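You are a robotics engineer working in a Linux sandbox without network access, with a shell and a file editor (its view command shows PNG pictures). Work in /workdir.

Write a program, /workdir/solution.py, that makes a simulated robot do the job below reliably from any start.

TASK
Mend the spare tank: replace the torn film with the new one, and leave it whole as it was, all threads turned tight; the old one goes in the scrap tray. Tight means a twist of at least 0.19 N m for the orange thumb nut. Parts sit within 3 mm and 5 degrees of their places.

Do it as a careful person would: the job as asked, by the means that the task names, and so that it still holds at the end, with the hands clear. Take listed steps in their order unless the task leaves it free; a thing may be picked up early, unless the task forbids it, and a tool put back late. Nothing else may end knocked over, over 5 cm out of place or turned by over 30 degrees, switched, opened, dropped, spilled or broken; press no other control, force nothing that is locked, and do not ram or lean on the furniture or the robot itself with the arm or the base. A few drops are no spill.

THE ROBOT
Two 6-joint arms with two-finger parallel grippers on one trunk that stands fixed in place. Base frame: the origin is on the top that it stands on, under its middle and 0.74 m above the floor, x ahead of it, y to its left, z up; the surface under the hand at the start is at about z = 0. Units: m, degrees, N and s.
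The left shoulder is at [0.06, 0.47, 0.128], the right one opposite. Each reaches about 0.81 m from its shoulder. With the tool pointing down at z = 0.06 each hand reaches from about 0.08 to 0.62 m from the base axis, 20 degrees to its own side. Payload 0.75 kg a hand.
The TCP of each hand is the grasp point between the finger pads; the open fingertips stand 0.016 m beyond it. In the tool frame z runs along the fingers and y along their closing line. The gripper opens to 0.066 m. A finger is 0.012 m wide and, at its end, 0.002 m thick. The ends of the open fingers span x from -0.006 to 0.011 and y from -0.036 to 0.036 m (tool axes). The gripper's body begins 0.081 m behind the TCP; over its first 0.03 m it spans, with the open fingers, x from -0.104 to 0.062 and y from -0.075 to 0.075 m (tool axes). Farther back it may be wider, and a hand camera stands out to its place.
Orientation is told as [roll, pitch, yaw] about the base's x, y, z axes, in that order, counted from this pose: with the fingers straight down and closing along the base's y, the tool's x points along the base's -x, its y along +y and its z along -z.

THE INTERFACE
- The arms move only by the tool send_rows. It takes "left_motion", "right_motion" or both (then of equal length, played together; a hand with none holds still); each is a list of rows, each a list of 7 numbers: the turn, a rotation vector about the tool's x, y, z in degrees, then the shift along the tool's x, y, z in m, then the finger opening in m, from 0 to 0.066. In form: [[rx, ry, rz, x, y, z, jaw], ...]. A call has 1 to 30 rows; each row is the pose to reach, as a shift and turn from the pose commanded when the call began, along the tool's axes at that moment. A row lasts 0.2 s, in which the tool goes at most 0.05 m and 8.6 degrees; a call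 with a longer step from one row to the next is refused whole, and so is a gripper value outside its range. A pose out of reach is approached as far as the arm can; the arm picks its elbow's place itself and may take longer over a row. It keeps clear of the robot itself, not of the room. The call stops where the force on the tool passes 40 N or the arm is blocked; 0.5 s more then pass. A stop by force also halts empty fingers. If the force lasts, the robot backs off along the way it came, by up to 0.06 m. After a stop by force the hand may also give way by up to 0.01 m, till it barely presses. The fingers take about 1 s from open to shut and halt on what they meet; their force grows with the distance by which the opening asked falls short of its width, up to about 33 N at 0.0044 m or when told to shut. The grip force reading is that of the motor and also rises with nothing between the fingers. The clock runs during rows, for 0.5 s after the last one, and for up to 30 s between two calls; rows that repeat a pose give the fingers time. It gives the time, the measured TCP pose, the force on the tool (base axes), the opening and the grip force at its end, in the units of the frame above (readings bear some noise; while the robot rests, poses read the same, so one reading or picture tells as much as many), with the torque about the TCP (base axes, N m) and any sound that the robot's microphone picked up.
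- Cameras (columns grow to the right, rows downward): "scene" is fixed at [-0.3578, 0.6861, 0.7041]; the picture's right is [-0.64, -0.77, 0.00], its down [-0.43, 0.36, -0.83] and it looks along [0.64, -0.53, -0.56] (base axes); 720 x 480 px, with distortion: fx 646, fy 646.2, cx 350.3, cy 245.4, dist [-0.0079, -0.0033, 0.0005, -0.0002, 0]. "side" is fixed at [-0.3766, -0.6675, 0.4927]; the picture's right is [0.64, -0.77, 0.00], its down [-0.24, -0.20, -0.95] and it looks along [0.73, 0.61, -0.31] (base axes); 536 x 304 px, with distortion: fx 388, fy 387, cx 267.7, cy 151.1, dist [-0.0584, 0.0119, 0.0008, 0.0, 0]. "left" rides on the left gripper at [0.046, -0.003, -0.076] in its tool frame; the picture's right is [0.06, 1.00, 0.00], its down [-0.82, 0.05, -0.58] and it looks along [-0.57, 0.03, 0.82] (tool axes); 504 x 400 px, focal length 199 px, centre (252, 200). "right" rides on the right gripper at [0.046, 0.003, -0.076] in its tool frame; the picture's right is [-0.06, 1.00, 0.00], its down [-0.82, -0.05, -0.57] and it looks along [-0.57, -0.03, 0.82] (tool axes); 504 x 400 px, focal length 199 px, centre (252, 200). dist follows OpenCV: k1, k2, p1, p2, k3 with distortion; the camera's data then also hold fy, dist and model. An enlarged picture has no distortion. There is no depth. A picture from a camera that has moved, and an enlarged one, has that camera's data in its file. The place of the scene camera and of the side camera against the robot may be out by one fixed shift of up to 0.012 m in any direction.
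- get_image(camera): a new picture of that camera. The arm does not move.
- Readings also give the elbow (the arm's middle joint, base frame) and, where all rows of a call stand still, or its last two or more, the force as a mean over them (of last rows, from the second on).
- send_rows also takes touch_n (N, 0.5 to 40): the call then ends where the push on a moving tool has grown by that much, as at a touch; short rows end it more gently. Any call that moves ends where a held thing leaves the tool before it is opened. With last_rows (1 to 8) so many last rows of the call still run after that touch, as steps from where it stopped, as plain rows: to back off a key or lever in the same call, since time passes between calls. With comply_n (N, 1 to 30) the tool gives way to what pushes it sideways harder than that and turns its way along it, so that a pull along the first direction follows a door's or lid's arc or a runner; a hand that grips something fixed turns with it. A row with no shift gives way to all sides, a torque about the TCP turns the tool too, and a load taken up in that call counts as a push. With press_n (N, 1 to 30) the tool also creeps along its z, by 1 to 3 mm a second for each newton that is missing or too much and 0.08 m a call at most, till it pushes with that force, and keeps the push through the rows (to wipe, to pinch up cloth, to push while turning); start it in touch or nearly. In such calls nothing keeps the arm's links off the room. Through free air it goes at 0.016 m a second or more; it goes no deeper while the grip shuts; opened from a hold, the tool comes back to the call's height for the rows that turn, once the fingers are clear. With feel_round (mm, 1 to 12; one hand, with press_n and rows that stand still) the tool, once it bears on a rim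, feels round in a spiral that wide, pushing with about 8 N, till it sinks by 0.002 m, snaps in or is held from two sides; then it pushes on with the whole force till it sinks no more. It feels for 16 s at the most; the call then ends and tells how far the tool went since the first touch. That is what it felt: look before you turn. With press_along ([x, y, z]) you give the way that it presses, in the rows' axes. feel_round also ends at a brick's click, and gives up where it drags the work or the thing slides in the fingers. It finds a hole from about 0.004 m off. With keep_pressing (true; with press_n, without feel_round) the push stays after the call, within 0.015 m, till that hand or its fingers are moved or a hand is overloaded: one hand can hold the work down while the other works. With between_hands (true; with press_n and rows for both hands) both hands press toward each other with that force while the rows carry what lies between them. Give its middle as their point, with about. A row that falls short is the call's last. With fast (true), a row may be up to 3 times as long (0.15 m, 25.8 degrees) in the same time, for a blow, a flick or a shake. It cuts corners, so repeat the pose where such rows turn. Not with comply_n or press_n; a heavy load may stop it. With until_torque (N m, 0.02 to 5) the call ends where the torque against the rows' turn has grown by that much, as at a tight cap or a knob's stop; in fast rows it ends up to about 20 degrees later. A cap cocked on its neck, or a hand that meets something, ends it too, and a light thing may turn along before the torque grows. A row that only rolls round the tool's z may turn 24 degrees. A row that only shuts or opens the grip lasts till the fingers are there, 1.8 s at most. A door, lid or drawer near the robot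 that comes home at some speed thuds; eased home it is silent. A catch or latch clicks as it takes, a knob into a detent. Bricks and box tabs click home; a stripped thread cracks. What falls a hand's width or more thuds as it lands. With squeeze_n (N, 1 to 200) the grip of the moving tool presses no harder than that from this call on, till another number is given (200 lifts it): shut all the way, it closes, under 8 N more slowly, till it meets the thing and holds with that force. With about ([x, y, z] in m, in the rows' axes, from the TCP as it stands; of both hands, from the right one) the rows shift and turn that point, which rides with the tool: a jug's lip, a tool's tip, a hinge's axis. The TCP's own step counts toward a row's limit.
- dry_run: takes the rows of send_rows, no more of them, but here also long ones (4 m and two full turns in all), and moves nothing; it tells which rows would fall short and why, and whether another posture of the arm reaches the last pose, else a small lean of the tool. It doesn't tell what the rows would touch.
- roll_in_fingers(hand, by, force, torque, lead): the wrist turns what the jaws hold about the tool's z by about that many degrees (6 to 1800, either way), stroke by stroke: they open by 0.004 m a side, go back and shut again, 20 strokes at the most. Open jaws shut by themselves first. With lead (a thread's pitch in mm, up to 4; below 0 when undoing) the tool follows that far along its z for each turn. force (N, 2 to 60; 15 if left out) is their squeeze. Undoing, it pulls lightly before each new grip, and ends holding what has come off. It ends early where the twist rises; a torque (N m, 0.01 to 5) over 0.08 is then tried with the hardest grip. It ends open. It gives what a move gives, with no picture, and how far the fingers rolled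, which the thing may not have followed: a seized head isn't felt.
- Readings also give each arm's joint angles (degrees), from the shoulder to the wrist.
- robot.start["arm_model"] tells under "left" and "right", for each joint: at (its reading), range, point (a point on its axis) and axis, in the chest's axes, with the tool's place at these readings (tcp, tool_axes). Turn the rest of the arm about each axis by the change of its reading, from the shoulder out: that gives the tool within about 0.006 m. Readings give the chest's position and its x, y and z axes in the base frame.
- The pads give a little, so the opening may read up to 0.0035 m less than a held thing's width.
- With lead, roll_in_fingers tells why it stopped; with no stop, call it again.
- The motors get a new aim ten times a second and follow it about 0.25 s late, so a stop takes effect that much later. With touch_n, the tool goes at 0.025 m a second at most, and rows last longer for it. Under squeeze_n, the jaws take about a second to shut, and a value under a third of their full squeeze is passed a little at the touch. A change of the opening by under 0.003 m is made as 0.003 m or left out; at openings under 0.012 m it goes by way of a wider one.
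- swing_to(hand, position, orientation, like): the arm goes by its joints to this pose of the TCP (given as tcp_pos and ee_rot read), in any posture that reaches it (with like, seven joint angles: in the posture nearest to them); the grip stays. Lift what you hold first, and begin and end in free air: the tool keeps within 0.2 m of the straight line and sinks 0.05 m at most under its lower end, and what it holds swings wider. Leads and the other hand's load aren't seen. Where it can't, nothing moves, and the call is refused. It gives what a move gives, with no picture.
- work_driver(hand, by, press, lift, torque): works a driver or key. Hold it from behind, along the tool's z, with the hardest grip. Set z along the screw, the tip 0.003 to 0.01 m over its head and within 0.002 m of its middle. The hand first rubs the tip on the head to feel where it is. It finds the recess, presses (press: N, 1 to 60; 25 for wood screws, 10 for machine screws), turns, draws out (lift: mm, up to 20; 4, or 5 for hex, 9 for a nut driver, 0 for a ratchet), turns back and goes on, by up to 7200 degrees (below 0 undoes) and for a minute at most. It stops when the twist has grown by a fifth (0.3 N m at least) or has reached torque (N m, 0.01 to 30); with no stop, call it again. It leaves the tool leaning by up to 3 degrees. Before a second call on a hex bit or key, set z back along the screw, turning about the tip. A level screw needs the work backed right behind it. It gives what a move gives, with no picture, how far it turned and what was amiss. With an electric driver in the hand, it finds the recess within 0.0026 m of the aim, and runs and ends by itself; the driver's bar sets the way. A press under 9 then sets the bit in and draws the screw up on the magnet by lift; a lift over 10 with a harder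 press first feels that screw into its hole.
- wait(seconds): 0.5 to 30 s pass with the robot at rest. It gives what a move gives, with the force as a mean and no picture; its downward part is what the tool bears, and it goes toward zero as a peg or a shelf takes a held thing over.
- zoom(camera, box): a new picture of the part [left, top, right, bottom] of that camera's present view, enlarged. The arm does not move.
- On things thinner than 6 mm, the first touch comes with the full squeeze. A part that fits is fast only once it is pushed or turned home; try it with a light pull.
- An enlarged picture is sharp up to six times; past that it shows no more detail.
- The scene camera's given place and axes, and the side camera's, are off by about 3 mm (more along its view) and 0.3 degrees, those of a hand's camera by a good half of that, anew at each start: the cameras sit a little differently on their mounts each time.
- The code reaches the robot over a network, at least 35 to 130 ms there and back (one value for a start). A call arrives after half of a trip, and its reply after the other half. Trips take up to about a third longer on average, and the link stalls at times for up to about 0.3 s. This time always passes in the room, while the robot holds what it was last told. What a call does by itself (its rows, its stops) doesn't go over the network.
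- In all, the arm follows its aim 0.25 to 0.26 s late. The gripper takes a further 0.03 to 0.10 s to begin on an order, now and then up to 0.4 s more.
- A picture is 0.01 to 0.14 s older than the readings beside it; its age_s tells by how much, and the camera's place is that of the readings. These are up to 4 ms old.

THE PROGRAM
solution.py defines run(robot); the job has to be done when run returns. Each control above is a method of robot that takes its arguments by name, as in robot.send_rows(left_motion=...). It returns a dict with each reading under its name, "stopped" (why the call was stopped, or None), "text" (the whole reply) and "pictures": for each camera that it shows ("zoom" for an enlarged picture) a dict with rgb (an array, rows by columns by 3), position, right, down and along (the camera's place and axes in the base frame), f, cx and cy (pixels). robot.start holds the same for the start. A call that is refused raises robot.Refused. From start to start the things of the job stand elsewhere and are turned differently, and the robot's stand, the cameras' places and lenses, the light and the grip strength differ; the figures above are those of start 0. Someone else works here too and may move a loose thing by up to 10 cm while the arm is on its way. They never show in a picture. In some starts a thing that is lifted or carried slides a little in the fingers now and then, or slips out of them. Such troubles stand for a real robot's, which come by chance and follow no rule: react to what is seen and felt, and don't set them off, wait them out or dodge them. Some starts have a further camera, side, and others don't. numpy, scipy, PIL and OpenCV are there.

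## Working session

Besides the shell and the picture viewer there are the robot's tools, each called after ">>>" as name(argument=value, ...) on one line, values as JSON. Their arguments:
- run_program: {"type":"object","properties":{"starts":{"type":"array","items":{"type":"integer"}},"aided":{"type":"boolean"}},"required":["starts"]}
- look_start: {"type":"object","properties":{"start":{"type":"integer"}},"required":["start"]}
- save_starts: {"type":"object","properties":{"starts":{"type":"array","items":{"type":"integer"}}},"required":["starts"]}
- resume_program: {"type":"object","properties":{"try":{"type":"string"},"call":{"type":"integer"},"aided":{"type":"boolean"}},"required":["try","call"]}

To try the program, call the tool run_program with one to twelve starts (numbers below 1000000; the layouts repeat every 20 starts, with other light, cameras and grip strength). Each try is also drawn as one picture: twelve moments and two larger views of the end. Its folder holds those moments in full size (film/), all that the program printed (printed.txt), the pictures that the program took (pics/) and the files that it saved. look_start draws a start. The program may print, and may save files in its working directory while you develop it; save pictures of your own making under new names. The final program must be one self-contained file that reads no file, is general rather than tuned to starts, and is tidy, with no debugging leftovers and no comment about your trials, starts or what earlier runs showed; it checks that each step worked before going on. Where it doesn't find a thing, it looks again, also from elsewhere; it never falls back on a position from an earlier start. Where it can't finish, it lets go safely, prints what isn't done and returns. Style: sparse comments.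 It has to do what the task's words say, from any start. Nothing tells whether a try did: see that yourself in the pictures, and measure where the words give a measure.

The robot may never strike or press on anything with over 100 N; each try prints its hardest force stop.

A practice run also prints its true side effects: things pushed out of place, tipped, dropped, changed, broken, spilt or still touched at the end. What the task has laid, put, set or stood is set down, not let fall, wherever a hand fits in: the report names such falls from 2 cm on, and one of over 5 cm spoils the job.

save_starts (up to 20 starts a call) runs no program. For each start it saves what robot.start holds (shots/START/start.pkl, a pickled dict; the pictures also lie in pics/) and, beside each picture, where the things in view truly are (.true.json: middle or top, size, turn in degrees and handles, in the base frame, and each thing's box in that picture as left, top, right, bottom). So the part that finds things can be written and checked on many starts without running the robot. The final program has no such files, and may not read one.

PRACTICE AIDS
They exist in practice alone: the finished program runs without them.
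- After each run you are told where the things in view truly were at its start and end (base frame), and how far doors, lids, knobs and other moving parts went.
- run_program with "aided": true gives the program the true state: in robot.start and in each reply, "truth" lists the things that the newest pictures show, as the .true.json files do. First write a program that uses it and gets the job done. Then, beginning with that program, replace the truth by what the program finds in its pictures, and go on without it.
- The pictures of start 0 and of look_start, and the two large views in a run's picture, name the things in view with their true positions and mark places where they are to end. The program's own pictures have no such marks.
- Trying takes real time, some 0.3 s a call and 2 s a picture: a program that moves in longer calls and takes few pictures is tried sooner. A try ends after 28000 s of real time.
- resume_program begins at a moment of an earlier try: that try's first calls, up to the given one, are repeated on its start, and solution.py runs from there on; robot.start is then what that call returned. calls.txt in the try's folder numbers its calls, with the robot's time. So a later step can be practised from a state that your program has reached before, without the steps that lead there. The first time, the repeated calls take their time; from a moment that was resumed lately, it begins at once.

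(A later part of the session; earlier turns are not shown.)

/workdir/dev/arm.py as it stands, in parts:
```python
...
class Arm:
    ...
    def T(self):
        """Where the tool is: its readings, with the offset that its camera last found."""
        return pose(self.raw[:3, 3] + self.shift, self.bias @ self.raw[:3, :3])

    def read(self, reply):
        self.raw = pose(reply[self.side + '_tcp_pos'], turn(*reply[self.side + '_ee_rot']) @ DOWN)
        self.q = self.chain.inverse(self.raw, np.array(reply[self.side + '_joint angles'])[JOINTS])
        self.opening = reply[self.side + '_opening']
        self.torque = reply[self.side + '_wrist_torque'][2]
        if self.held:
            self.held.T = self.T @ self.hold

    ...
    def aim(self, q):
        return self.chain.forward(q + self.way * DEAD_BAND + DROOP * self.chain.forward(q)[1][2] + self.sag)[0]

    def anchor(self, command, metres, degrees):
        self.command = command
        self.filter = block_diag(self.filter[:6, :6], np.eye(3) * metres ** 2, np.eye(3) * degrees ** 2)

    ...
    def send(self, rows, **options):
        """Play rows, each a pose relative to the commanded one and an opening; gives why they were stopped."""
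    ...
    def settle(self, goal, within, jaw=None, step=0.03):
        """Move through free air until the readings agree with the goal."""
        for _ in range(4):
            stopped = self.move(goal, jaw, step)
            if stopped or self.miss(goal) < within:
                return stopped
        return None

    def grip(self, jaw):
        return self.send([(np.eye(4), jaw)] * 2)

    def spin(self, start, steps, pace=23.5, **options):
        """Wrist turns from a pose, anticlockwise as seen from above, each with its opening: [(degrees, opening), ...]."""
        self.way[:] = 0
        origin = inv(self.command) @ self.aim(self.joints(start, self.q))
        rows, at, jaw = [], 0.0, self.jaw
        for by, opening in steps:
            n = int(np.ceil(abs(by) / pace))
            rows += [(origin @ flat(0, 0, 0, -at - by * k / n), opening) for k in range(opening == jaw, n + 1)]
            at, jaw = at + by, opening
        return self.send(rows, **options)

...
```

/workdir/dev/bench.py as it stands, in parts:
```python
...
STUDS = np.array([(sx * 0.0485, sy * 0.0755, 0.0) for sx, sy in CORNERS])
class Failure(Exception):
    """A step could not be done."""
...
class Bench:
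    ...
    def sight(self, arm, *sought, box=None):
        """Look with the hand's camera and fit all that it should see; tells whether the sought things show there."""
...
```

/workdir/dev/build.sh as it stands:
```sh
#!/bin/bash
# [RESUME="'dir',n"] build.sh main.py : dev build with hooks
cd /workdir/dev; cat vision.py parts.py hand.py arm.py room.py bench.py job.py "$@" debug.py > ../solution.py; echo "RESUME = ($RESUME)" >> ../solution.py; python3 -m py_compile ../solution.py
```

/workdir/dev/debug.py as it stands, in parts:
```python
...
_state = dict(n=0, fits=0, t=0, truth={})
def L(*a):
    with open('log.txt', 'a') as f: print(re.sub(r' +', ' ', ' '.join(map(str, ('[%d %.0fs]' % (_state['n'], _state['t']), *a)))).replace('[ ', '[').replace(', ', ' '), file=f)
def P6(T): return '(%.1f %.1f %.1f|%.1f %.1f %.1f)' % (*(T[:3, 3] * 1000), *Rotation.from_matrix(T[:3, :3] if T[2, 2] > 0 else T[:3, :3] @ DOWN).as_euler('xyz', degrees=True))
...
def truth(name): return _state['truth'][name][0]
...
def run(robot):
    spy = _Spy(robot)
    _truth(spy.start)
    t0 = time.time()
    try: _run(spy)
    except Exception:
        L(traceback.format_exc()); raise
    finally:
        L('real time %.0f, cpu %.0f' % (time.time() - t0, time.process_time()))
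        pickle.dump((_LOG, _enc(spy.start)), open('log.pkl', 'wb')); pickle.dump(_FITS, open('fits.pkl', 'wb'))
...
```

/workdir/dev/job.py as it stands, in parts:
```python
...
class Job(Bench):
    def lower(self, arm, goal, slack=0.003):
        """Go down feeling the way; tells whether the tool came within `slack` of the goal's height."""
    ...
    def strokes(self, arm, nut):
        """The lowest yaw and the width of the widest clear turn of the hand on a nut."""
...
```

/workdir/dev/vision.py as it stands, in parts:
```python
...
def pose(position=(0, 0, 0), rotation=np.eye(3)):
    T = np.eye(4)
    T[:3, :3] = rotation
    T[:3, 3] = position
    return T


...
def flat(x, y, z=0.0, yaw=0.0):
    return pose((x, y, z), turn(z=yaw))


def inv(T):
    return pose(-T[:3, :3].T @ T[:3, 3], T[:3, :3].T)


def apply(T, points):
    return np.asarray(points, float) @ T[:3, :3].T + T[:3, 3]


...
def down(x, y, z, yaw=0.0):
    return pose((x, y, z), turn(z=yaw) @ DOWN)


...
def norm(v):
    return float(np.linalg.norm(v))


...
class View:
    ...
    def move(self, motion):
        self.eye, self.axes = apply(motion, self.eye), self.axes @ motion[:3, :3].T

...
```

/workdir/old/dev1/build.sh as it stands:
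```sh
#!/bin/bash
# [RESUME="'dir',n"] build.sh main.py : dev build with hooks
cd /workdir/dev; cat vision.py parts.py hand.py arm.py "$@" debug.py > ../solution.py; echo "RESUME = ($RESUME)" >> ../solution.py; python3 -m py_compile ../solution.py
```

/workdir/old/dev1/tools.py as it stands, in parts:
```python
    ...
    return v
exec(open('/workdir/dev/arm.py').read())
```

```bash
cd /workdir/runs; grep -E "^\[(7[6-9]|8[0-9]|9[0-9]|100) " 012_start46/log.txt | grep -v "TRUTH [^o]" | cut -c1-210
```

```text
[76 164s] send r 5 [186.6 -109.6 91. ] [1.0 -0.2 -48.6] F [0.4 -0.5 -1.4] Tz -0.04 op 40.2 0.2 travel<approach
[77 166s] send r 6 [188.7 -12.3 98.5] [1.1 0.4 -46.4] F [-1.7 -2.7 -1.2] Tz 0.02 op 40.2 0.0 travel<approach
[78 166s] fit f0078_029 sight<approach stop 51/63 plat 4/24 torn 23/25 gask 30/37 rim 37/91 nut 45/49 arm [-0.3 0.71 -0.5 -0.24 0.01 -0.07]
[79 168s] send r 4 [187.5 -10.7 79. ] [1.1 0.6 -46.4] F [1.2 -0.4 1.8] Tz 0.02 op 40.2 0.0 settle<approach
[80 169s] send r 3 [187.1 -10.8 78.5] [1.1 0.4 -46.3] F [-0.5 -0.7 0.0] Tz 0.0 op 40.2 0.1 settle<approach
[81 170s] send r 3 [185.6 -10.8 78. ] [0.9 0.6 -45.9] F [-0.1 -0.4 1.8] Tz -0.06 op 40.2 0.2 settle<approach
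[82 170s] fit f0082_030 sight<approach stop 44/60 plat 8/23 torn 23/29 gask 29/42 rim 31/90 nut 50/52 arm [-0.15 -0.13 -0.21 0.02 -0.05 0.05]
[83 173s] send r 9 {'touch_n': 5} [184.9 -11.4 52. ] [0.8 0.4 -46.0] F [-0.2 0.9 -0.3] Tz 0.0 op 40.2 0.2 lower<approach
[84 178s] send r 24 [185.1 -10.7 51.9] [1.2 0.3 -45.4] F [-0.2 -0.3 0.5] Tz 0.03 op 34.0 0.1 spin<unscrew
[84 178s] TRUTH orange thumb nut (92 135 42 y-90 t0) (191 -114 8 y172 t0) (189 135 42 y-90 t0) (188 -16 43 y134 t0)
[85 184s] send r 24 [184.6 -10.8 52.8] [1.0 0.4 -45.4] F [0.0 1.3 0.2] Tz 0.04 op 33.8 0.0 spin<unscrew
[85 184s] TRUTH orange thumb nut (92 135 42 y-90 t0) (191 -114 8 y172 t0) (189 135 42 y-90 t0) (188 -16 44 y0 t0)
[86 190s] send r 24 [185.5 -11.1 53.5] [1.1 0.3 -45.3] F [0.2 0.2 -0.5] Tz 0.02 op 34.0 0.0 spin<unscrew
[86 190s] TRUTH orange thumb nut (92 135 42 y-90 t0) (191 -114 8 y172 t0) (189 135 42 y-90 t0) (189 -16 44 y-131 t0)
[87 196s] send r 24 [184.7 -11. 54.3] [1.0 0.4 -45.1] F [-0.1 -0.1 -0.6] Tz 0.04 op 33.8 0.1 spin<unscrew
[87 196s] TRUTH orange thumb nut (92 135 42 y-90 t0) (191 -114 8 y172 t0) (189 135 42 y-90 t0) (188 -16 45 y100 t0)
[88 202s] send r 24 [185. -10.7 55. ] [1.1 0.4 -45.2] F [-0.7 -1.6 -1.3] Tz 0.01 op 33.8 0.1 spin<unscrew
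[88 202s] TRUTH orange thumb nut (92 135 42 y-90 t0) (191 -114 8 y172 t0) (189 135 42 y-90 t0) (188 -16 46 y-34 t0)
[89 208s] send r 24 [185.1 -11.2 55.6] [1.1 0.4 -45.3] F [-1.0 0.2 0.2] Tz 0.05 op 34.3 0.0 spin<unscrew
[89 208s] TRUTH orange thumb nut (92 135 42 y-90 t0) (191 -114 8 y172 t0) (189 135 42 y-90 t0) (188 -16 46 y-167 t0)
[90 213s] send r 24 [185.3 -10.8 56.4] [1.1 0.4 -45.2] F [-0.4 0.8 -0.5] Tz 0.01 op 33.8 0.1 spin<unscrew
[90 213s] TRUTH orange thumb nut (92 135 42 y-90 t0) (191 -114 8 y172 t0) (189 135 42 y-90 t0) (188 -16 47 y52 t0)
[91 219s] send r 24 [184.8 -11.2 56.9] [1.0 0.4 -45.0] F [0.3 -1.0 -1.0] Tz 0.01 op 33.5 0.0 spin<unscrew
[91 219s] TRUTH orange thumb nut (92 135 42 y-90 t0) (191 -114 8 y172 t0) (189 135 42 y-90 t0) (188 -16 47 y-79 t0)
[92 225s] send r 24 [185.1 -11. 57.7] [1.2 0.4 -45.2] F [-0.6 0.2 0.1] Tz 0.0 op 33.8 0.0 spin<unscrew
[92 225s] TRUTH orange thumb nut (92 135 42 y-90 t0) (191 -114 8 y172 t0) (189 135 42 y-90 t0) (188 -16 48 y149 t0)
[93 231s] send r 24 [185.2 -10.6 58.2] [1.3 0.4 -45.2] F [-0.6 0.1 0.0] Tz 0.04 op 34.0 0.1 spin<unscrew
[93 231s] TRUTH orange thumb nut (92 135 42 y-90 t0) (191 -114 8 y172 t0) (189 135 42 y-90 t0) (188 -16 48 y11 t0)
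[94 236s] send r 24 [185.8 -11. 58.3] [1.2 0.3 -45.2] F [-0.3 0.9 0.1] Tz 0.02 op 33.8 0.0 spin<unscrew
[94 236s] TRUTH orange thumb nut (92 135 42 y-90 t0) (191 -114 8 y172 t0) (189 135 42 y-90 t0) (188 -16 48 y-127 t0)
[95 236s] fit f0095_031 sight<unscrew stop 15/19 torn 13/17 gask 5/11 rim 36/62 nut 53/54 (186.3 -14.3 40.7|-0.0 0.0 0.0) arm [-0.04 -0.38 0.21 0.13 -0.09 -0.01]
[95 236s] NUT height 0.04069095998609173
[96 238s] send r 2 [185.9 -10.8 58.3] [1.3 0.4 -45.9] F [1.0 0.9 0.2] Tz 0.02 op 25.4 32.7 grip<grasp
[96 238s] TRUTH orange thumb nut (92 135 42 y-90 t0) (191 -114 8 y172 t0) (189 135 42 y-90 t0) (189 -15 48 y-127 t0)
[97 240s] send r 10 {'touch_n': 8} [185.6 -10.7 79.2] [1.1 0.3 -45.9] F [-0.1 0.8 -1.9] Tz 0.0 op 25.4 33.1 lift<unscrew
[97 240s] TRUTH orange thumb nut (92 135 42 y-90 t0) (191 -114 8 y172 t0) (189 135 42 y-90 t0) (189 -16 69 y-127 t0)
[98 240s] fit f0098_032 sight<lift stop 49/59 plat 8/23 torn 23/29 gask 29/41 rim 36/95 nut 33/34 (186.0 -14.1 61.6|-0.1 0.0 0.0) arm [-0.12 0.24 -0.06 -0.04 -0.02 -0.02]
[99 242s] send r 3 [185.3 -10.9 88.9] [1.0 0.2 -45.9] F [-0.1 0.3 -1.6] Tz 0.01 op 25.4 32.9 travel<set_down
[99 242s] TRUTH orange thumb nut (92 135 42 y-90 t0) (191 -114 8 y172 t0) (189 135 42 y-90 t0) (189 -16 79 y-127 t0)
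[100 244s] send r 9 [250.8 -179.8 90.5] [1.5 0.2 -46.0] F [1.4 2.2 -0.6] Tz -0.03 op 25.4 33.2 travel<set_down
[100 244s] TRUTH orange thumb nut (92 135 42 y-90 t0) (191 -114 8 y172 t0) (189 135 42 y-90 t0) (252 -184 79 y-127 t0)
```

```bash
cd /workdir; cat > dev/exp8.py <<'EOF'
_lift = Job.lift
def nut_truth(xy):
    t = min(truth('orange thumb nut'), key=lambda t: norm(np.array(t['centre'][:2]) - xy))
    return (np.array(t['centre']) * 1000).round(2), t['yaw'], t['tilt']
def exp_lift(self, arm, by):
    _lift(self, arm, by)
    if _state['n'] < 98: return
    nut = arm.held
    stud = flat(*apply(self.plate.T, STUDS[1]))
    low, width = self.strokes(arm, nut)
    top = low + width
    def tool(z, dx=0.0):
        R = down(0, 0, 0, top)
        return pose(stud[:3, 3] + (dx, 0, z) - R[:3, :3] @ arm.hold[:3, 3], R[:3, :3])
    arm.settle(tool(0.06), 0.001)
    self.sight(arm, nut)
    arm.settle(tool(0.051, 0.002), 0.0005, step=0.01)
    self.sight(arm, nut)
    L('nut', P6(nut.T), 'stud', P6(stud), nut_truth(stud[:2, 3]))
    self.lower(arm, tool(0.04, 0.002))
    L('nut', P6(nut.T), nut_truth(stud[:2, 3]))
    if nut.T[2, 3] > 0.043:
        arm.send([(np.eye(4), 0.0)] * 2, press_n=6, feel_round=3)
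        arm.anchor(arm.aim(arm.q), 0.004, 0.7)
        L('nut', P6(nut.T), nut_truth(stud[:2, 3]))
    self.sight(arm, nut)
    z = 0.0405
    for i in range(8):
        arm.spin(tool(z), [(-width, 0.0), (width, 0.034)])
        z -= (width - 12) / 360e3
        L('nut', z, nut_truth(stud[:2, 3]))
    for i in range(4):
        arm.spin(tool(z), [(0.1, 0.0)])
        stopped = arm.send([(flat(0, 0, 0, 4 * k), 0.0) for k in range(1, 31)], until_torque=0.1)
        L('nut', nut_truth(stud[:2, 3]), arm.robot.wait(seconds=0.5)['text'][-100:])
        if stopped: break
        arm.grip(0.034); arm.move(tool(z))
    for i in range(25):
        arm.send([(flat(0, 0, 0, 4), 0.0)] * 3)
        L('nut', nut_truth(stud[:2, 3]))
    raise Failure('end')
Job.lift = exp_lift
EOF
python3 - <<'EOF'
import re
p='/workdir/dev/debug.py'; s=open(p).read()
s=s.replace("L(traceback.format_exc()); raise","L(traceback.format_exc()); print(traceback.format_exc().strip().split('\\n')[-1][:200])")
open(p,'w').write(s)
EOF
RESUME="'012_start46',98" dev/build.sh exp8.py
```

```text
(no output)
```

>>> resume_program(try="012_start46", call=98, aided=true)

```text
start 46: the program ran to its end; ended at 287 s after 14 calls; force stops 0; side effects: vr nut3 is still touched; picture: runs/013_start46/film.png
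truly, at the start (base frame, m): new film middle [0.049, -0.204, 0.01], turned 10.0 degrees; red gasket middle [0.14, 0.06, 0.021], turned -90.0 degrees; black tank rim middle [0.14, 0.06, 0.025], turned -90.0 degrees; orange thumb nut middle [0.091, 0.136, 0.042], turned -90.0 degrees; orange thumb nut middle [0.091, -0.015, 0.042], turned -90.0 degrees; orange thumb nut middle [0.188, 0.136, 0.042], turned -90.0 degrees; orange thumb nut middle [0.188, -0.015, 0.042], turned -90.0 degrees; torn film middle [0.14, 0.06, 0.018], turned -90.0 degrees; scrap top [0.265, 0.43, 0.004], turned -90.0 degrees; leaflet middle [0.393, 0.063, 0.133], turned -93.0 degrees; scrap tray middle [0.265, 0.43, 0.015], turned -90.0 degrees; steel bottom plate middle [0.14, 0.06, 0.024], turned -90.0 degrees; wooden rest middle [0.25, -0.28, 0.004], turned -90.0 degrees
truly, at the end (base frame, m): new film middle [0.049, -0.204, 0.01], turned 10.0 degrees; red gasket middle [0.14, 0.06, 0.021], turned -90.0 degrees; black tank rim middle [0.14, 0.06, 0.025], turned -90.0 degrees; orange thumb nut middle [0.092, 0.135, 0.042], turned -90.0 degrees; orange thumb nut middle [0.191, -0.114, 0.008], turned 172.0 degrees; orange thumb nut middle [0.189, 0.135, 0.042], turned -90.0 degrees; orange thumb nut middle [0.192, -0.012, 0.056], turned 114.0 degrees; torn film middle [0.14, 0.06, 0.018], turned -90.0 degrees; scrap top [0.265, 0.43, 0.004], turned -90.0 degrees; steel bottom plate middle [0.14, 0.06, 0.024], turned -90.0 degrees; leaflet middle [0.393, 0.063, 0.133], turned -93.0 degrees; scrap tray middle [0.265, 0.43, 0.015], turned -90.0 degrees; wooden rest middle [0.25, -0.28, 0.004], turned -90.0 degrees
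Refused: row 1 steps farther than a row can; nothing moved
```

```bash
cd /workdir/runs; awk -F'[][ ]' '$2>=98' 013_start46/log.txt | grep -E "^\[" | grep -v "TRUTH" | cut -c1-420
```

```text
[98 240s] fit f0098_032 sight<lift stop 49/59 plat 8/23 torn 23/29 gask 29/41 rim 36/95 nut 33/34 (186.0 -14.1 61.6|-0.1 0.0 0.0) arm [-0.12 0.24 -0.06 -0.04 -0.02 -0.02]
[99 256s] send r 30 [186.2 -12.6 79.2] [-1.1 -0.9 117.7] F [-0.6 1.9 -0.8] Tz -0.08 op 25.4 32.9 settle<exp_lift
[100 260s] send r 16 [185.3 -13.3 75.1] [-0.5 0.8 -166.2] F [-0.3 -1.5 0.0] Tz -0.08 op 25.4 33.6 settle<exp_lift
[101 261s] send r 3 [186.6 -11.8 76.9] [-0.9 0.7 -166.1] F [-1.2 -2.9 -0.7] Tz -0.02 op 25.4 33.6 settle<exp_lift
[102 261s] fit f0102_033 sight<exp_lift stop 67/99 plat 0/38 torn 31/60 gask 60/84 rim 109/150 nut 32/35 (186.7 -14.5 59.5|0.1 -0.1 -120.2) arm [-0.89 0.48 0.52 0.04 0.01 0.05]
[103 263s] send r 3 [187.8 -10.7 70. ] [-1.1 1.0 -166.0] F [-0.5 -0.6 1.0] Tz -0.02 op 25.4 32.9 settle<exp_lift
[104 264s] send r 3 [187.9 -10.7 69.7] [-0.9 0.8 -166.0] F [-0.4 -2.1 0.0] Tz 0.03 op 25.4 32.9 settle<exp_lift
[105 265s] send r 3 [187.9 -10.6 67.5] [-1.0 0.9 -166.0] F [-0.4 0.7 1.0] Tz 0.02 op 25.4 33.5 settle<exp_lift
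[106 266s] send r 3 [187.8 -10.9 69.2] [-1.0 0.9 -166.1] F [0.8 1.3 -1.3] Tz 0.05 op 25.4 33.5 settle<exp_lift
[107 266s] fit f0107_034 sight<exp_lift stop 57/94 plat 0/37 torn 41/61 gask 58/81 rim 97/137 nut 34/35 (188.8 -14.1 51.1|0.2 -0.0 -120.2) arm [-0.01 0.08 -0.08 -0.02 -0.01 -0.06]
[107 266s] nut (188.8 -14.2 51.2|0.2 -0.0 -120.2) stud (186.6 -14.0 -0.0|0.0 0.0 0.0) (array([191. -16. 59.]) 113.0 0)
[108 268s] send r 5 {'touch_n': 5} [188. -10.5 65.5] [-1.5 1.1 -166.2] F [-0.8 0.6 2.2] Tz -0.03 op 25.4 33.4 stopped in row 4 (right hand): the force on the tool changed by as muc stopped in row 4 (right hand): the force on the tool changed by as much as was asked; the commanded pose now lies on the row's line as far along as the tool got lower<exp_lift
[109 270s] send r 4 {'touch_n': 5} [188.2 -10. 65.4] [-1.6 1.2 -166.2] F [0.3 1.1 2.9] Tz 0.02 op 25.4 32.8 stopped in row 4 (right hand): the force on the tool changed by as muc stopped in row 4 (right hand): the force on the tool changed by as much as was asked; the commanded pose now lies on the row's line as far along as the tool got lower<exp_lift
[109 270s] nut (189.2 -13.1 47.4|0.0 0.6 -120.3) (array([192. -14. 56.]) 113.0 1)
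[110 287s] send r 2 {'press_n': 6 'feel_round': 3} [188.2 -7.2 65.6] [-2.2 1.3 -165.3] F [-1.3 -3.7 6.7] Tz -0.04 op 25.4 33.3 the right tool went since the first touch: [-0.0002 0.0021 0.0] exp_lift<unscrew
[110 287s] nut (189.2 -10.1 47.6|-0.4 1.1 -119.3) (array([192. -12. 56.]) 114.0 1)
[111 287s] fit f0111_035 sight<exp_lift stop 59/94 plat 0/36 torn 45/71 gask 68/97 rim 101/140 nut 34/34 (189.3 -10.2 47.8|-0.4 1.0 -119.3) arm [0.04 -0.18 0.12 -0. 0.02 0.04]
[112 287s] REFUSED send_rows row 1 steps farther than a row can; nothing moved {'right_motion': [[-0.4699628570856462 0.17351490950904186 22.705068131748384 0.0002369086151176869 0.0020133994517045825 -2.3770190251459766e-05 0.0] [-0.43673884923593836 0.26422486605813195 44.52310775058727 0.0002369086151176869 0.0020133994517045825 -2.3770190251459766e-05 0.0] [-0.39085200301967876 0.3529491108947721 66.3411385597154
[112 287s] Traceback (most recent call last):
[112 287s] real time 67 cpu 11
```

```bash
cd /workdir; python3 - <<'EOF'
p='/workdir/dev/arm.py'; s=open(p).read()
s=s.replace("rows, at, jaw = [], 0.0, self.jaw\n","rows, at, jaw = [], 0.0, None\n")
open(p,'w').write(s)
p='/workdir/dev/exp8.py'; s=open(p).read()
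s=s.replace("""        arm.send([(np.eye(4), 0.0)] * 2, press_n=6, feel_round=3)
        arm.anchor(arm.aim(arm.q), 0.004, 0.7)
        L('nut', P6(nut.T), nut_truth(stud[:2, 3]))
""","""        for k in range(5):
            self.sight(arm, nut, box=(168, 100, 336, 233))
            arm.move(tool(0.045), step=0.001)
            L('nut', P6(nut.T), nut_truth(stud[:2, 3]))
            if nut.T[2, 3] < 0.0465: break
        self.lower(arm, tool(0.04))
        L('nut', P6(nut.T), nut_truth(stud[:2, 3]))
""")
s=s.replace("""    z = 0.0405
""","""    z = 0.0405
    arm.held = None; arm.grip(0.034); arm.hold = inv(down(0, 0, 0.019))
""")
open(p,'w').write(s)
EOF
sed -i 's/(o\[.stopped.\] or ..)\[:70\], . | ..join(extra)/(o["stopped"] or "")[8:17].replace("in ", "STOP "), " | ".join(e[:200] for e in extra if not e.startswith("stopped")), (o["stopped"] or "").split(": ")[-1][:0 if "as was asked" in (o["stopped"] or "") else 90]/' dev/debug.py; grep -n "STOP" dev/debug.py | cut -c1-100
RESUME="'012_start46',98" dev/build.sh exp8.py
```

```text
84:                    L(name[:4], side[0], len(kw.get(side + '_motion', [])), opts or '', (np.array
```

>>> resume_program(try="012_start46", call=98, aided=true)

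```text
start 46: the program ran to its end; ended at 410 s after 77 calls; force stops 0; side effects: vr nut3 is still touched; picture: runs/014_start46/film.png
truly, at the start (base frame, m): new film middle [0.049, -0.204, 0.01], turned 10.0 degrees; red gasket middle [0.14, 0.06, 0.021], turned -90.0 degrees; black tank rim middle [0.14, 0.06, 0.025], turned -90.0 degrees; orange thumb nut middle [0.091, 0.136, 0.042], turned -90.0 degrees; orange thumb nut middle [0.091, -0.015, 0.042], turned -90.0 degrees; orange thumb nut middle [0.188, 0.136, 0.042], turned -90.0 degrees; orange thumb nut middle [0.188, -0.015, 0.042], turned -90.0 degrees; torn film middle [0.14, 0.06, 0.018], turned -90.0 degrees; scrap top [0.265, 0.43, 0.004], turned -90.0 degrees; leaflet middle [0.393, 0.063, 0.133], turned -93.0 degrees; scrap tray middle [0.265, 0.43, 0.015], turned -90.0 degrees; steel bottom plate middle [0.14, 0.06, 0.024], turned -90.0 degrees; wooden rest middle [0.25, -0.28, 0.004], turned -90.0 degrees
truly, at the end (base frame, m): new film middle [0.049, -0.204, 0.01], turned 10.0 degrees; red gasket middle [0.14, 0.06, 0.021], turned -90.0 degrees; black tank rim middle [0.14, 0.06, 0.025], turned -90.0 degrees; orange thumb nut middle [0.092, 0.136, 0.042], turned -90.0 degrees; orange thumb nut middle [0.191, -0.114, 0.008], turned 172.0 degrees; orange thumb nut middle [0.189, 0.135, 0.042], turned -90.0 degrees; orange thumb nut middle [0.188, -0.016, 0.042], turned 73.0 degrees; torn film middle [0.14, 0.06, 0.018], turned -90.0 degrees; scrap top [0.265, 0.43, 0.004], turned -90.0 degrees; steel bottom plate middle [0.14, 0.06, 0.024], turned -90.0 degrees; leaflet middle [0.393, 0.063, 0.133], turned -93.0 degrees; scrap tray middle [0.265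, 0.43, 0.015], turned -90.0 degrees; wooden rest middle [0.25, -0.28, 0.004], turned -90.0 degrees
<run_path>.Failure: end
```

```bash
cd /workdir/runs; awk -F'[][ ]' '$2>=107' 014_start46/log.txt | grep -E "^\[" | grep -v "TRUTH" | cut -c1-260
```

```text
[107 267s] send r 3 [187.6 -11. 69. ] [-1.0 0.9 -166.2] F [1.5 3.2 -0.4] Tz -0.01 op 25.4 33.1 settle<exp_lift
[108 267s] fit f0108_034 sight<exp_lift stop 58/93 plat 0/37 torn 47/61 gask 57/79 rim 107/136 nut 36/36 (188.6 -14.2 51.3|0.2 -0.1 -120.2) arm [-0.02 0.13 0.32 -0.01 0.01 0.03]
[108 267s] nut (188.6 -14.3 50.9|0.2 -0.1 -120.3) stud (186.6 -14.0 -0.0|0.0 0.0 0.0) (array([191. -16. 59.]) 113.0 0)
[109 270s] send r 5 {'touch_n': 5} [187.2 -11.2 65.3] [-1.1 0.8 -166.2] F [-0.5 -0.8 0.1] Tz -0.03 op 25.4 32.7 STOP row 4 lower<exp_lift
[110 271s] send r 4 {'touch_n': 5} [187.3 -11.5 65.3] [-1.0 0.8 -166.2] F [1.0 1.2 2.0] Tz 0.0 op 25.4 32.4 STOP row 4 lower<exp_lift
[110 271s] nut (188.3 -14.8 47.2|0.2 -0.2 -120.3) (array([191. -16. 56.]) 113.0 0)
[111 271s] fit f0111_035 sight<exp_lift stop 31/53 plat 2/2 torn 19/29 gask 39/39 rim 43/62 nut 34/36 (188.3 -14.9 47.3|0.1 -0.3 -120.3) arm [0.13 0.01 -0.16 0.05 -0.01 -0.01]
[112 273s] send r 6 [186.7 -10.7 65.3] [-1.0 1.0 -166.5] F [1.2 -0.3 2.9] Tz 0.03 op 25.4 33.3 exp_lift<unscrew
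[112 273s] nut (187.6 -14.1 47.4|0.3 -0.2 -120.6) (array([190. -16. 56.]) 113.0 0)
[113 273s] fit f0113_036 sight<exp_lift stop 32/52 plat 2/2 torn 19/30 gask 44/44 rim 45/63 nut 35/36 (187.6 -14.1 47.3|0.4 -0.1 -120.6) arm [-0.03 -0.03 -0.05 0.03 0.01 -0. ]
[114 275s] send r 5 [185.3 -10. 65. ] [-1.3 0.9 -166.2] F [1.1 0.0 4.8] Tz -0.01 op 25.4 33.4 exp_lift<unscrew
[114 275s] nut (186.2 -13.3 47.1|0.1 -0.0 -120.3) (array([189. -15. 55.]) 113.0 0)
[115 275s] fit f0115_037 sight<exp_lift stop 29/50 plat 2/2 torn 23/32 gask 46/46 rim 47/66 nut 33/34 (186.3 -13.4 47.1|0.2 0.0 -120.3) arm [-0.02 -0.1 -0.01 0.03 -0.01 0.01]
[116 277s] send r 5 [185.2 -10.1 64.8] [-1.3 0.9 -166.0] F [0.5 -1.9 5.9] Tz -0.03 op 25.4 33.3 exp_lift<unscrew
[116 277s] nut (186.2 -13.4 46.9|0.2 -0.0 -120.1) (array([189. -15. 55.]) 113.0 0)
[117 277s] fit f0117_038 sight<exp_lift stop 27/50 plat 2/2 torn 22/32 gask 47/48 rim 40/66 nut 35/36 (186.2 -13.4 46.9|0.2 -0.1 -120.1) arm [-0.01 0.06 0. 0.02 -0. 0.02]
[118 279s] send r 5 [185.2 -10.4 64.6] [-1.2 0.8 -166.1] F [-0.3 -3.3 2.3] Tz 0.08 op 25.4 33.1 exp_lift<unscrew
[118 279s] nut (186.1 -13.8 46.7|0.2 -0.2 -120.2) (array([189. -15. 55.]) 113.0 0)
[119 279s] fit f0119_039 sight<exp_lift stop 26/49 plat 2/2 torn 22/32 gask 48/49 rim 47/66 nut 35/36 (186.1 -13.8 46.7|0.2 -0.2 -120.2) arm [0.02 -0.11 -0. -0.01 0.01 -0.01]
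[120 280s] send r 4 [184.8 -10.6 62.4] [-1.1 0.6 -166.1] F [0.2 -0.8 0.3] Tz -0.01 op 25.4 32.9 exp_lift<unscrew
[120 280s] nut (185.7 -13.9 44.5|0.1 -0.4 -120.2) (array([188. -15. 52.]) 113.0 0)
[121 282s] send r 4 {'touch_n': 5} [185.2 -10. 59.4] [-1.1 0.6 -166.2] F [-0.7 -1.4 1.7] Tz 0.05 op 25.4 33.1 lower<exp_lift
[122 283s] send r 3 {'touch_n': 5} [185.3 -10.7 58.4] [-1.3 1.0 -166.2] F [0.2 3.7 0.9] Tz -0.02 op 25.4 32.5 lower<exp_lift
[122 283s] nut (186.3 -13.9 40.5|0.3 0.0 -120.3) (array([189. -15. 48.]) 113.0 0)
[123 283s] fit f0123_040 sight<exp_lift stop 50/87 plat 3/36 torn 46/59 gask 54/118 rim 86/126 nut 36/36 (186.3 -14.0 40.6|0.2 -0.2 -120.3) arm [-0.05 0.05 0.21 -0.02 0. 0.01]
[124 284s] send r 2 [185.1 -10.3 58.3] [-1.5 1.1 -166.2] F [0.3 3.0 -0.6] Tz 0.0 op 34.3 0.1 grip<exp_lift
[125 290s] send r 24 [184.4 -11. 58.4] [-1.1 0.9 -166.9] F [-0.9 -1.5 -1.3] Tz -0.05 op 34.3 0.0 spin<exp_lift
[125 290s] nut 0.03986666666666667 (array([188. -16. 48.]) -110.0 0)
[126 296s] send r 24 [184.8 -9.9 58. ] [-1.4 1.0 -166.8] F [0.4 0.9 -1.7] Tz -0.04 op 33.8 0.1 spin<exp_lift
[126 296s] nut 0.039233333333333335 (array([188. -16. 47.]) 19.0 0)
[127 302s] send r 24 [183.8 -9.1 57.5] [-1.4 1.0 -166.7] F [0.0 0.5 -0.1] Tz -0.03 op 33.8 0.0 spin<exp_lift
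[127 302s] nut 0.0386 (array([188. -15. 47.]) 157.0 0)
[128 308s] send r 24 [184.8 -10.1 57.1] [-1.2 1.0 -166.9] F [1.9 0.3 0.4] Tz -0.03 op 33.5 0.0 spin<exp_lift
[128 308s] nut 0.03796666666666667 (array([188. -15. 46.]) -70.0 0)
[129 313s] send r 24 [183.7 -8.6 56.8] [-1.6 1.0 -166.5] F [0.0 0.0 -0.4] Tz -0.02 op 33.8 0.1 spin<exp_lift
[129 313s] nut 0.037333333333333336 (array([188. -15. 45.]) 73.0 0)
[130 319s] send r 24 [184.8 -9.4 56.2] [-1.4 1.0 -166.8] F [-0.6 -0.7 0.1] Tz -0.01 op 33.8 0.1 spin<exp_lift
[130 319s] nut 0.0367 (array([188. -15. 45.]) -147.0 0)
[131 325s] send r 24 [184.5 -9.2 55.5] [-1.3 1.1 -166.7] F [0.4 0.9 0.0] Tz -0.02 op 34.3 0.0 spin<exp_lift
[131 325s] nut 0.03606666666666667 (array([188. -15. 44.]) -13.0 0)
[132 331s] send r 24 [184. -8.8 55. ] [-1.4 1.1 -166.7] F [0.1 -1.2 0.1] Tz 0.01 op 33.8 0.0 spin<exp_lift
[132 331s] nut 0.03543333333333334 (array([188. -15. 43.]) 125.0 0)
[133 332s] send r 2 [184.8 -10. 54.8] [-1.2 1.1 -166.4] F [1.3 -1.2 2.7] Tz -0.06 op 25.4 33.3 spin<exp_lift
[134 339s] send r 30 {'until_torque': 0.1} [184.9 -10.1 54.5] [-0.5 -1.7 74.5] F [0.5 -0.6 -0.6] Tz 0.07 op 25.4 33.2 exp_lift<unscrew
[135 340s] wait r 0 {'seconds': 0.5} [184.9 -10.1 54.5] [-0.5 -1.7 74.4] F [-0.2 -1.4 1.6] Tz 0.02 op 25.4 32.5 unscrew<take_apart
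[135 340s] nut (array([188. -15. 43.]) 4.0 0) ]
[136 342s] send r 2 [184.1 -9.3 54.3] [-0.2 -1.8 74.3] F [1.4 1.1 0.4] Tz 0.0 op 34.3 0.2 grip<exp_lift
[137 347s] send r 24 [184.9 -9.5 51.8] [-1.2 1.0 -166.0] F [0.0 0.2 0.7] Tz -0.05 op 34.3 0.0 exp_lift<unscrew
[138 348s] send r 2 [185. -10. 51.7] [-1.1 1.0 -166.0] F [0.1 -1.2 0.6] Tz 0.03 op 25.1 33.4 spin<exp_lift
[139 354s] send r 30 {'until_torque': 0.1} [184.7 -10.4 51.4] [-0.4 -1.4 74.8] F [1.2 -0.3 0.5] Tz 0.06 op 25.1 32.6 exp_lift<unscrew
[140 356s] wait r 0 {'seconds': 0.5} [184.7 -10.4 51.4] [-0.4 -1.4 74.7] F [0.0 0.5 0.2] Tz 0.1 op 25.1 32.9 unscrew<take_apart
[140 356s] nut (array([188. -15. 43.]) -117.0 0) ]
[141 357s] send r 2 [183.7 -10.5 51.6] [-0.1 -1.3 74.4] F [-0.2 -0.1 -0.3] Tz 0.07 op 34.0 0.1 grip<exp_lift
[142 362s] send r 24 [184.8 -8.2 55.6] [-1.6 1.2 -166.2] F [-0.8 1.1 -0.3] Tz 0.0 op 34.0 0.0 exp_lift<unscrew
[143 363s] send r 2 [185.9 -9.8 55.4] [-1.2 1.2 -166.2] F [0.2 -0.3 3.7] Tz 0.05 op 25.1 32.7 spin<exp_lift
[144 370s] send r 30 {'until_torque': 0.1} [185. -11. 55.3] [-0.4 -1.4 74.8] F [-0.8 -0.2 3.1] Tz 0.13 op 25.1 32.4 exp_lift<unscrew
[145 371s] wait r 0 {'seconds': 0.5} [185. -11. 55.3] [-0.4 -1.4 74.7] F [0.1 -0.1 1.9] Tz 0.06 op 25.1 33.0 unscrew<take_apart
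[145 371s] nut (array([188. -15. 42.]) 124.0 0) ]
[146 372s] send r 2 [184.1 -9.5 55.2] [-0.2 -1.7 74.6] F [-0.1 0.9 -0.2] Tz 0.04 op 34.3 0.0 grip<exp_lift
[147 378s] send r 24 [183.9 -11.8 51.2] [-0.9 0.7 -166.2] F [-0.1 -1.5 0.2] Tz -0.01 op 34.3 0.0 exp_lift<unscrew
[148 379s] send r 2 [183.5 -11.3 51.2] [-1.0 0.6 -166.2] F [0.1 1.0 -0.5] Tz -0.07 op 25.4 32.8 spin<exp_lift
[149 380s] send r 30 {'until_torque': 0.1} [183.3 -10.9 51.3] [-1.1 0.6 -173.5] F [-0.1 -0.6 2.3] Tz -0.18 op 25.4 33.1 STOP row 3 the torque grew by the amount asked; the commanded pose is now the measured one exp_lift<unscrew
[150 381s] wait r 0 {'seconds': 0.5} [183.4 -10.9 51.3] [-1.2 0.6 -173.3] F [0.4 0.1 1.7] Tz -0.04 op 25.4 33.4 unscrew<take_apart
[150 381s] nut (array([188. -16. 42.]) 116.0 0) ]
[151 382s] send r 3 [183.3 -10.9 51.3] [-1.2 0.5 -175.9] F [-0.4 -1.7 1.8] Tz 0.19 op 25.4 32.7 exp_lift<unscrew
[151 382s] nut (array([188. -16. 42.]) 113.0 0)
[152 384s] send r 3 [183.1 -11. 51.3] [-1.2 0.4 -179.9] F [-1.2 -0.1 -0.6] Tz 0.16 op 25.4 33.2 exp_lift<unscrew
[152 384s] nut (array([188. -16. 42.]) 109.0 0)
[153 385s] send r 3 [183.1 -10.9 51.2] [-1.2 0.5 176.0] F [0.5 0.8 1.3] Tz 0.22 op 25.4 32.9 exp_lift<unscrew
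[153 385s] nut (array([188. -16. 42.]) 105.0 0)
[154 386s] send r 3 [183.1 -10.8 51.3] [-1.3 0.4 172.8] F [0.4 -0.8 0.6] Tz 0.26 op 25.4 32.9 exp_lift<unscrew
[154 386s] nut (array([188. -16. 42.]) 102.0 0)
[155 387s] send r 3 [183.2 -10.8 51.3] [-1.3 0.2 168.7] F [0.1 -2.1 -0.4] Tz 0.26 op 25.4 33.0 exp_lift<unscrew
[155 387s] nut (array([188. -16. 42.]) 98.0 0)
[156 388s] send r 3 [183.2 -10.8 51.3] [-1.3 0.2 164.4] F [0.3 -2.4 0.4] Tz 0.32 op 25.4 33.2 exp_lift<unscrew
[156 388s] nut (array([188. -16. 42.]) 94.0 0)
[157 389s] send r 3 [183.2 -10.7 51.3] [-1.3 0.1 160.6] F [1.1 0.3 0.4] Tz 0.35 op 25.4 33.3 exp_lift<unscrew
[157 389s] nut (array([188. -16. 42.]) 90.0 0)
[158 390s] send r 3 [183.2 -10.5 51.3] [-1.3 0.0 156.8] F [1.1 1.2 0.5] Tz 0.37 op 25.4 33.4 exp_lift<unscrew
[158 390s] nut (array([188. -16. 42.]) 86.0 0)
[159 392s] send r 3 [183.3 -10.4 51.3] [-1.3 -0.1 152.9] F [2.7 3.5 -0.1] Tz 0.45 op 25.4 33.2 exp_lift<unscrew
[159 392s] nut (array([188. -16. 42.]) 83.0 0)
[160 393s] send r 3 [183.4 -10.5 51.5] [-1.4 -0.1 149.0] F [1.9 1.4 -0.3] Tz 0.45 op 25.4 33.3 exp_lift<unscrew
[160 393s] nut (array([188. -16. 42.]) 79.0 0)
[161 394s] send r 3 [183. -10.2 51.5] [-1.4 -0.3 145.1] F [1.3 3.1 0.6] Tz 0.42 op 25.4 32.8 exp_lift<unscrew
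[161 394s] nut (array([188. -16. 42.]) 78.0 0)
[162 395s] send r 3 [183.2 -10.1 51.5] [-1.5 -0.3 140.5] F [0.8 0.5 0.6] Tz 0.41 op 25.9 33.2 exp_lift<unscrew
[162 395s] nut (array([188. -16. 42.]) 77.0 0)
[163 396s] send r 3 [183. -9.4 51.3] [-1.5 -0.5 136.6] F [1.9 2.5 0.9] Tz 0.37 op 25.9 33.0 exp_lift<unscrew
[163 396s] nut (array([188. -16. 42.]) 77.0 0)
[164 397s] send r 3 [183.2 -9.4 51.3] [-1.5 -0.6 132.9] F [1.8 2.9 2.5] Tz 0.32 op 25.9 32.9 exp_lift<unscrew
[164 397s] nut (array([188. -16. 42.]) 76.0 0)
[165 399s] send r 3 [183.3 -9.2 51.3] [-1.5 -0.7 128.3] F [1.3 3.6 -0.2] Tz 0.26 op 25.7 33.2 exp_lift<unscrew
[165 399s] nut (array([188. -16. 42.]) 76.0 0)
[166 400s] send r 3 [183.4 -9.1 51.3] [-1.5 -0.9 124.6] F [1.0 3.8 0.2] Tz 0.2 op 25.4 32.6 exp_lift<unscrew
[166 400s] nut (array([188. -16. 42.]) 76.0 0)
[167 401s] send r 3 [183.5 -9.6 51.4] [-1.5 -0.9 120.6] F [1.6 2.2 1.4] Tz 0.31 op 25.1 32.5 exp_lift<unscrew
[167 401s] nut (array([188. -16. 42.]) 76.0 0)
[168 402s] send r 3 [183.7 -9.7 51.4] [-1.4 -1.0 117.0] F [0.7 1.5 1.4] Tz 0.48 op 25.4 32.5 exp_lift<unscrew
[168 402s] nut (array([188. -16. 42.]) 75.0 0)
[169 403s] send r 3 [183.8 -9.6 51.4] [-1.3 -1.2 113.1] F [1.9 2.1 0.5] Tz 0.45 op 25.4 32.7 exp_lift<unscrew
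[169 403s] nut (array([188. -16. 42.]) 75.0 0)
[170 404s] send r 3 [184.2 -9.9 51.4] [-1.2 -1.1 109.1] F [1.2 1.1 -0.3] Tz 0.4 op 25.7 32.7 exp_lift<unscrew
[170 404s] nut (array([188. -16. 42.]) 74.0 0)
[171 406s] send r 3 [184.3 -9.9 51.4] [-1.1 -1.2 104.8] F [0.3 0.7 0.2] Tz 0.39 op 25.9 32.8 exp_lift<unscrew
[171 406s] nut (array([188. -16. 42.]) 74.0 0)
[172 407s] send r 3 [184.4 -10. 51.4] [-1.0 -1.3 100.6] F [0.5 -0.2 0.6] Tz 0.31 op 25.9 32.9 exp_lift<unscrew
[172 407s] nut (array([188. -16. 42.]) 73.0 0)
[173 408s] send r 3 [184.5 -10. 51.4] [-1.0 -1.3 96.4] F [1.6 1.5 -0.5] Tz 0.27 op 25.7 33.0 exp_lift<unscrew
[173 408s] nut (array([188. -16. 42.]) 73.0 0)
[174 409s] send r 3 [184.5 -9.8 51.4] [-0.8 -1.5 92.6] F [1.7 1.9 0.4] Tz 0.24 op 25.4 32.9 exp_lift<unscrew
[174 409s] nut (array([188. -16. 42.]) 73.0 0)
[175 410s] send r 3 [184.6 -10. 51.4] [-0.7 -1.5 88.8] F [2.2 1.5 2.8] Tz 0.31 op 25.1 32.8 exp_lift<unscrew
[175 410s] nut (array([188. -16. 42.]) 73.0 0)
[175 410s] Traceback (most recent call last):
[175 410s] real time 266 cpu 12
```

```bash
cd /workdir/runs; awk -F'[][ ]' '$2>=41' 012_start40/log.txt | grep -E "^\[" | cut -c1-420; tail -5 012_start40/printed.txt | cut -c1-300; ls 012_start40 | grep -v jpg; tail -4 012_start40/calls.txt 2>/dev/null | cut -c1-200
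```

```text
[41 105s] fit f0041_026 sight<unscrew stop 43/45 torn 15/23 gask 21/24 rim 28/50 nut 50/53 (195.4 -15.1 40.6|0.0 -0.0 -0.0) arm [0.22 -0.36 0.25 0.14 0.2 -0.03]
[41 105s] NUT height 0.04061831521891134
[42 107s] send r 2 [193.3 -18.4 58.8] [-0.6 -0.1 -47.3] F [0.7 -0.9 0.4] Tz 0.01 op 25.7 32.9 grip<grasp
[43 110s] send r 10 {'touch_n': 8} [193.4 -19. 78.2] [-0.6 -0.2 -47.3] F [-0.6 0.4 -1.2] Tz 0.0 op 25.7 32.9 lift<unscrew
[43 110s] TRUTH orange thumb nut (191 135 42 y-90 t0) (192 -17 68 y-131 t0) (288 136 42 y-90 t0) (289 -15 42 y-90 t0)
[44 110s] TRUTH orange thumb nut (191 135 42 y-90 t0) (192 -16 68 y-131 t0) (288 136 42 y-90 t0) (289 -15 42 y-90 t0)
[44 110s] fit f0044_027 sight<lift stop 45/46 torn 24/56 gask 96/146 rim 78/134 nut 35/36 (195.6 -15.8 59.6|-0.0 -0.0 -0.0) arm [-0.06 0.22 -0.26 -0.09 -0.02 0.06]
[45 111s] send r 3 [193.3 -19.5 89.2] [-0.8 -0.4 -47.3] F [-0.1 0.1 -1.6] Tz 0.01 op 25.7 33.4 travel<set_down
[45 111s] TRUTH orange thumb nut (191 135 42 y-90 t0) (192 -17 79 y-131 t0) (288 136 42 y-90 t0) (289 -15 42 y-90 t0)
[46 112s] send r 6 [194. -111.5 92. ] [-0.2 -0.2 -47.2] F [0.7 4.2 0.6] Tz -0.07 op 0.0 25.6 stopped in row 6 (right hand): the held thing left the tool; the comma stopped in row 6 (right hand): the held thing left the tool; the commanded pose is now the measured one travel<set_down
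[46 112s] TRUTH orange thumb nut (191 135 42 y-90 t0) (194 -88 8 y-122 t0) (288 136 42 y-90 t0) (289 -15 42 y-90 t0)
[46 112s] Traceback (most recent call last):
[46 112s] real time 128 cpu 9
    self.check(arm, arm.move(T, jaw))
    ~~~~~~~~~~^^^^^^^^^^^^^^^^^^^^^^^
  File "solution.py", line 878, in check
    raise Astray(f'the {arm.held.name} slipped out of the fingers')
<run_path>.Astray: the nut slipped out of the fingers
calls.txt
film
film.png
fits.pkl
log.pkl
log.txt
pics
printed.txt
solution.py
43 109.5 s send_rows
44 109.5 s get_image
45 110.9 s send_rows
46 112.5 s send_rows
```

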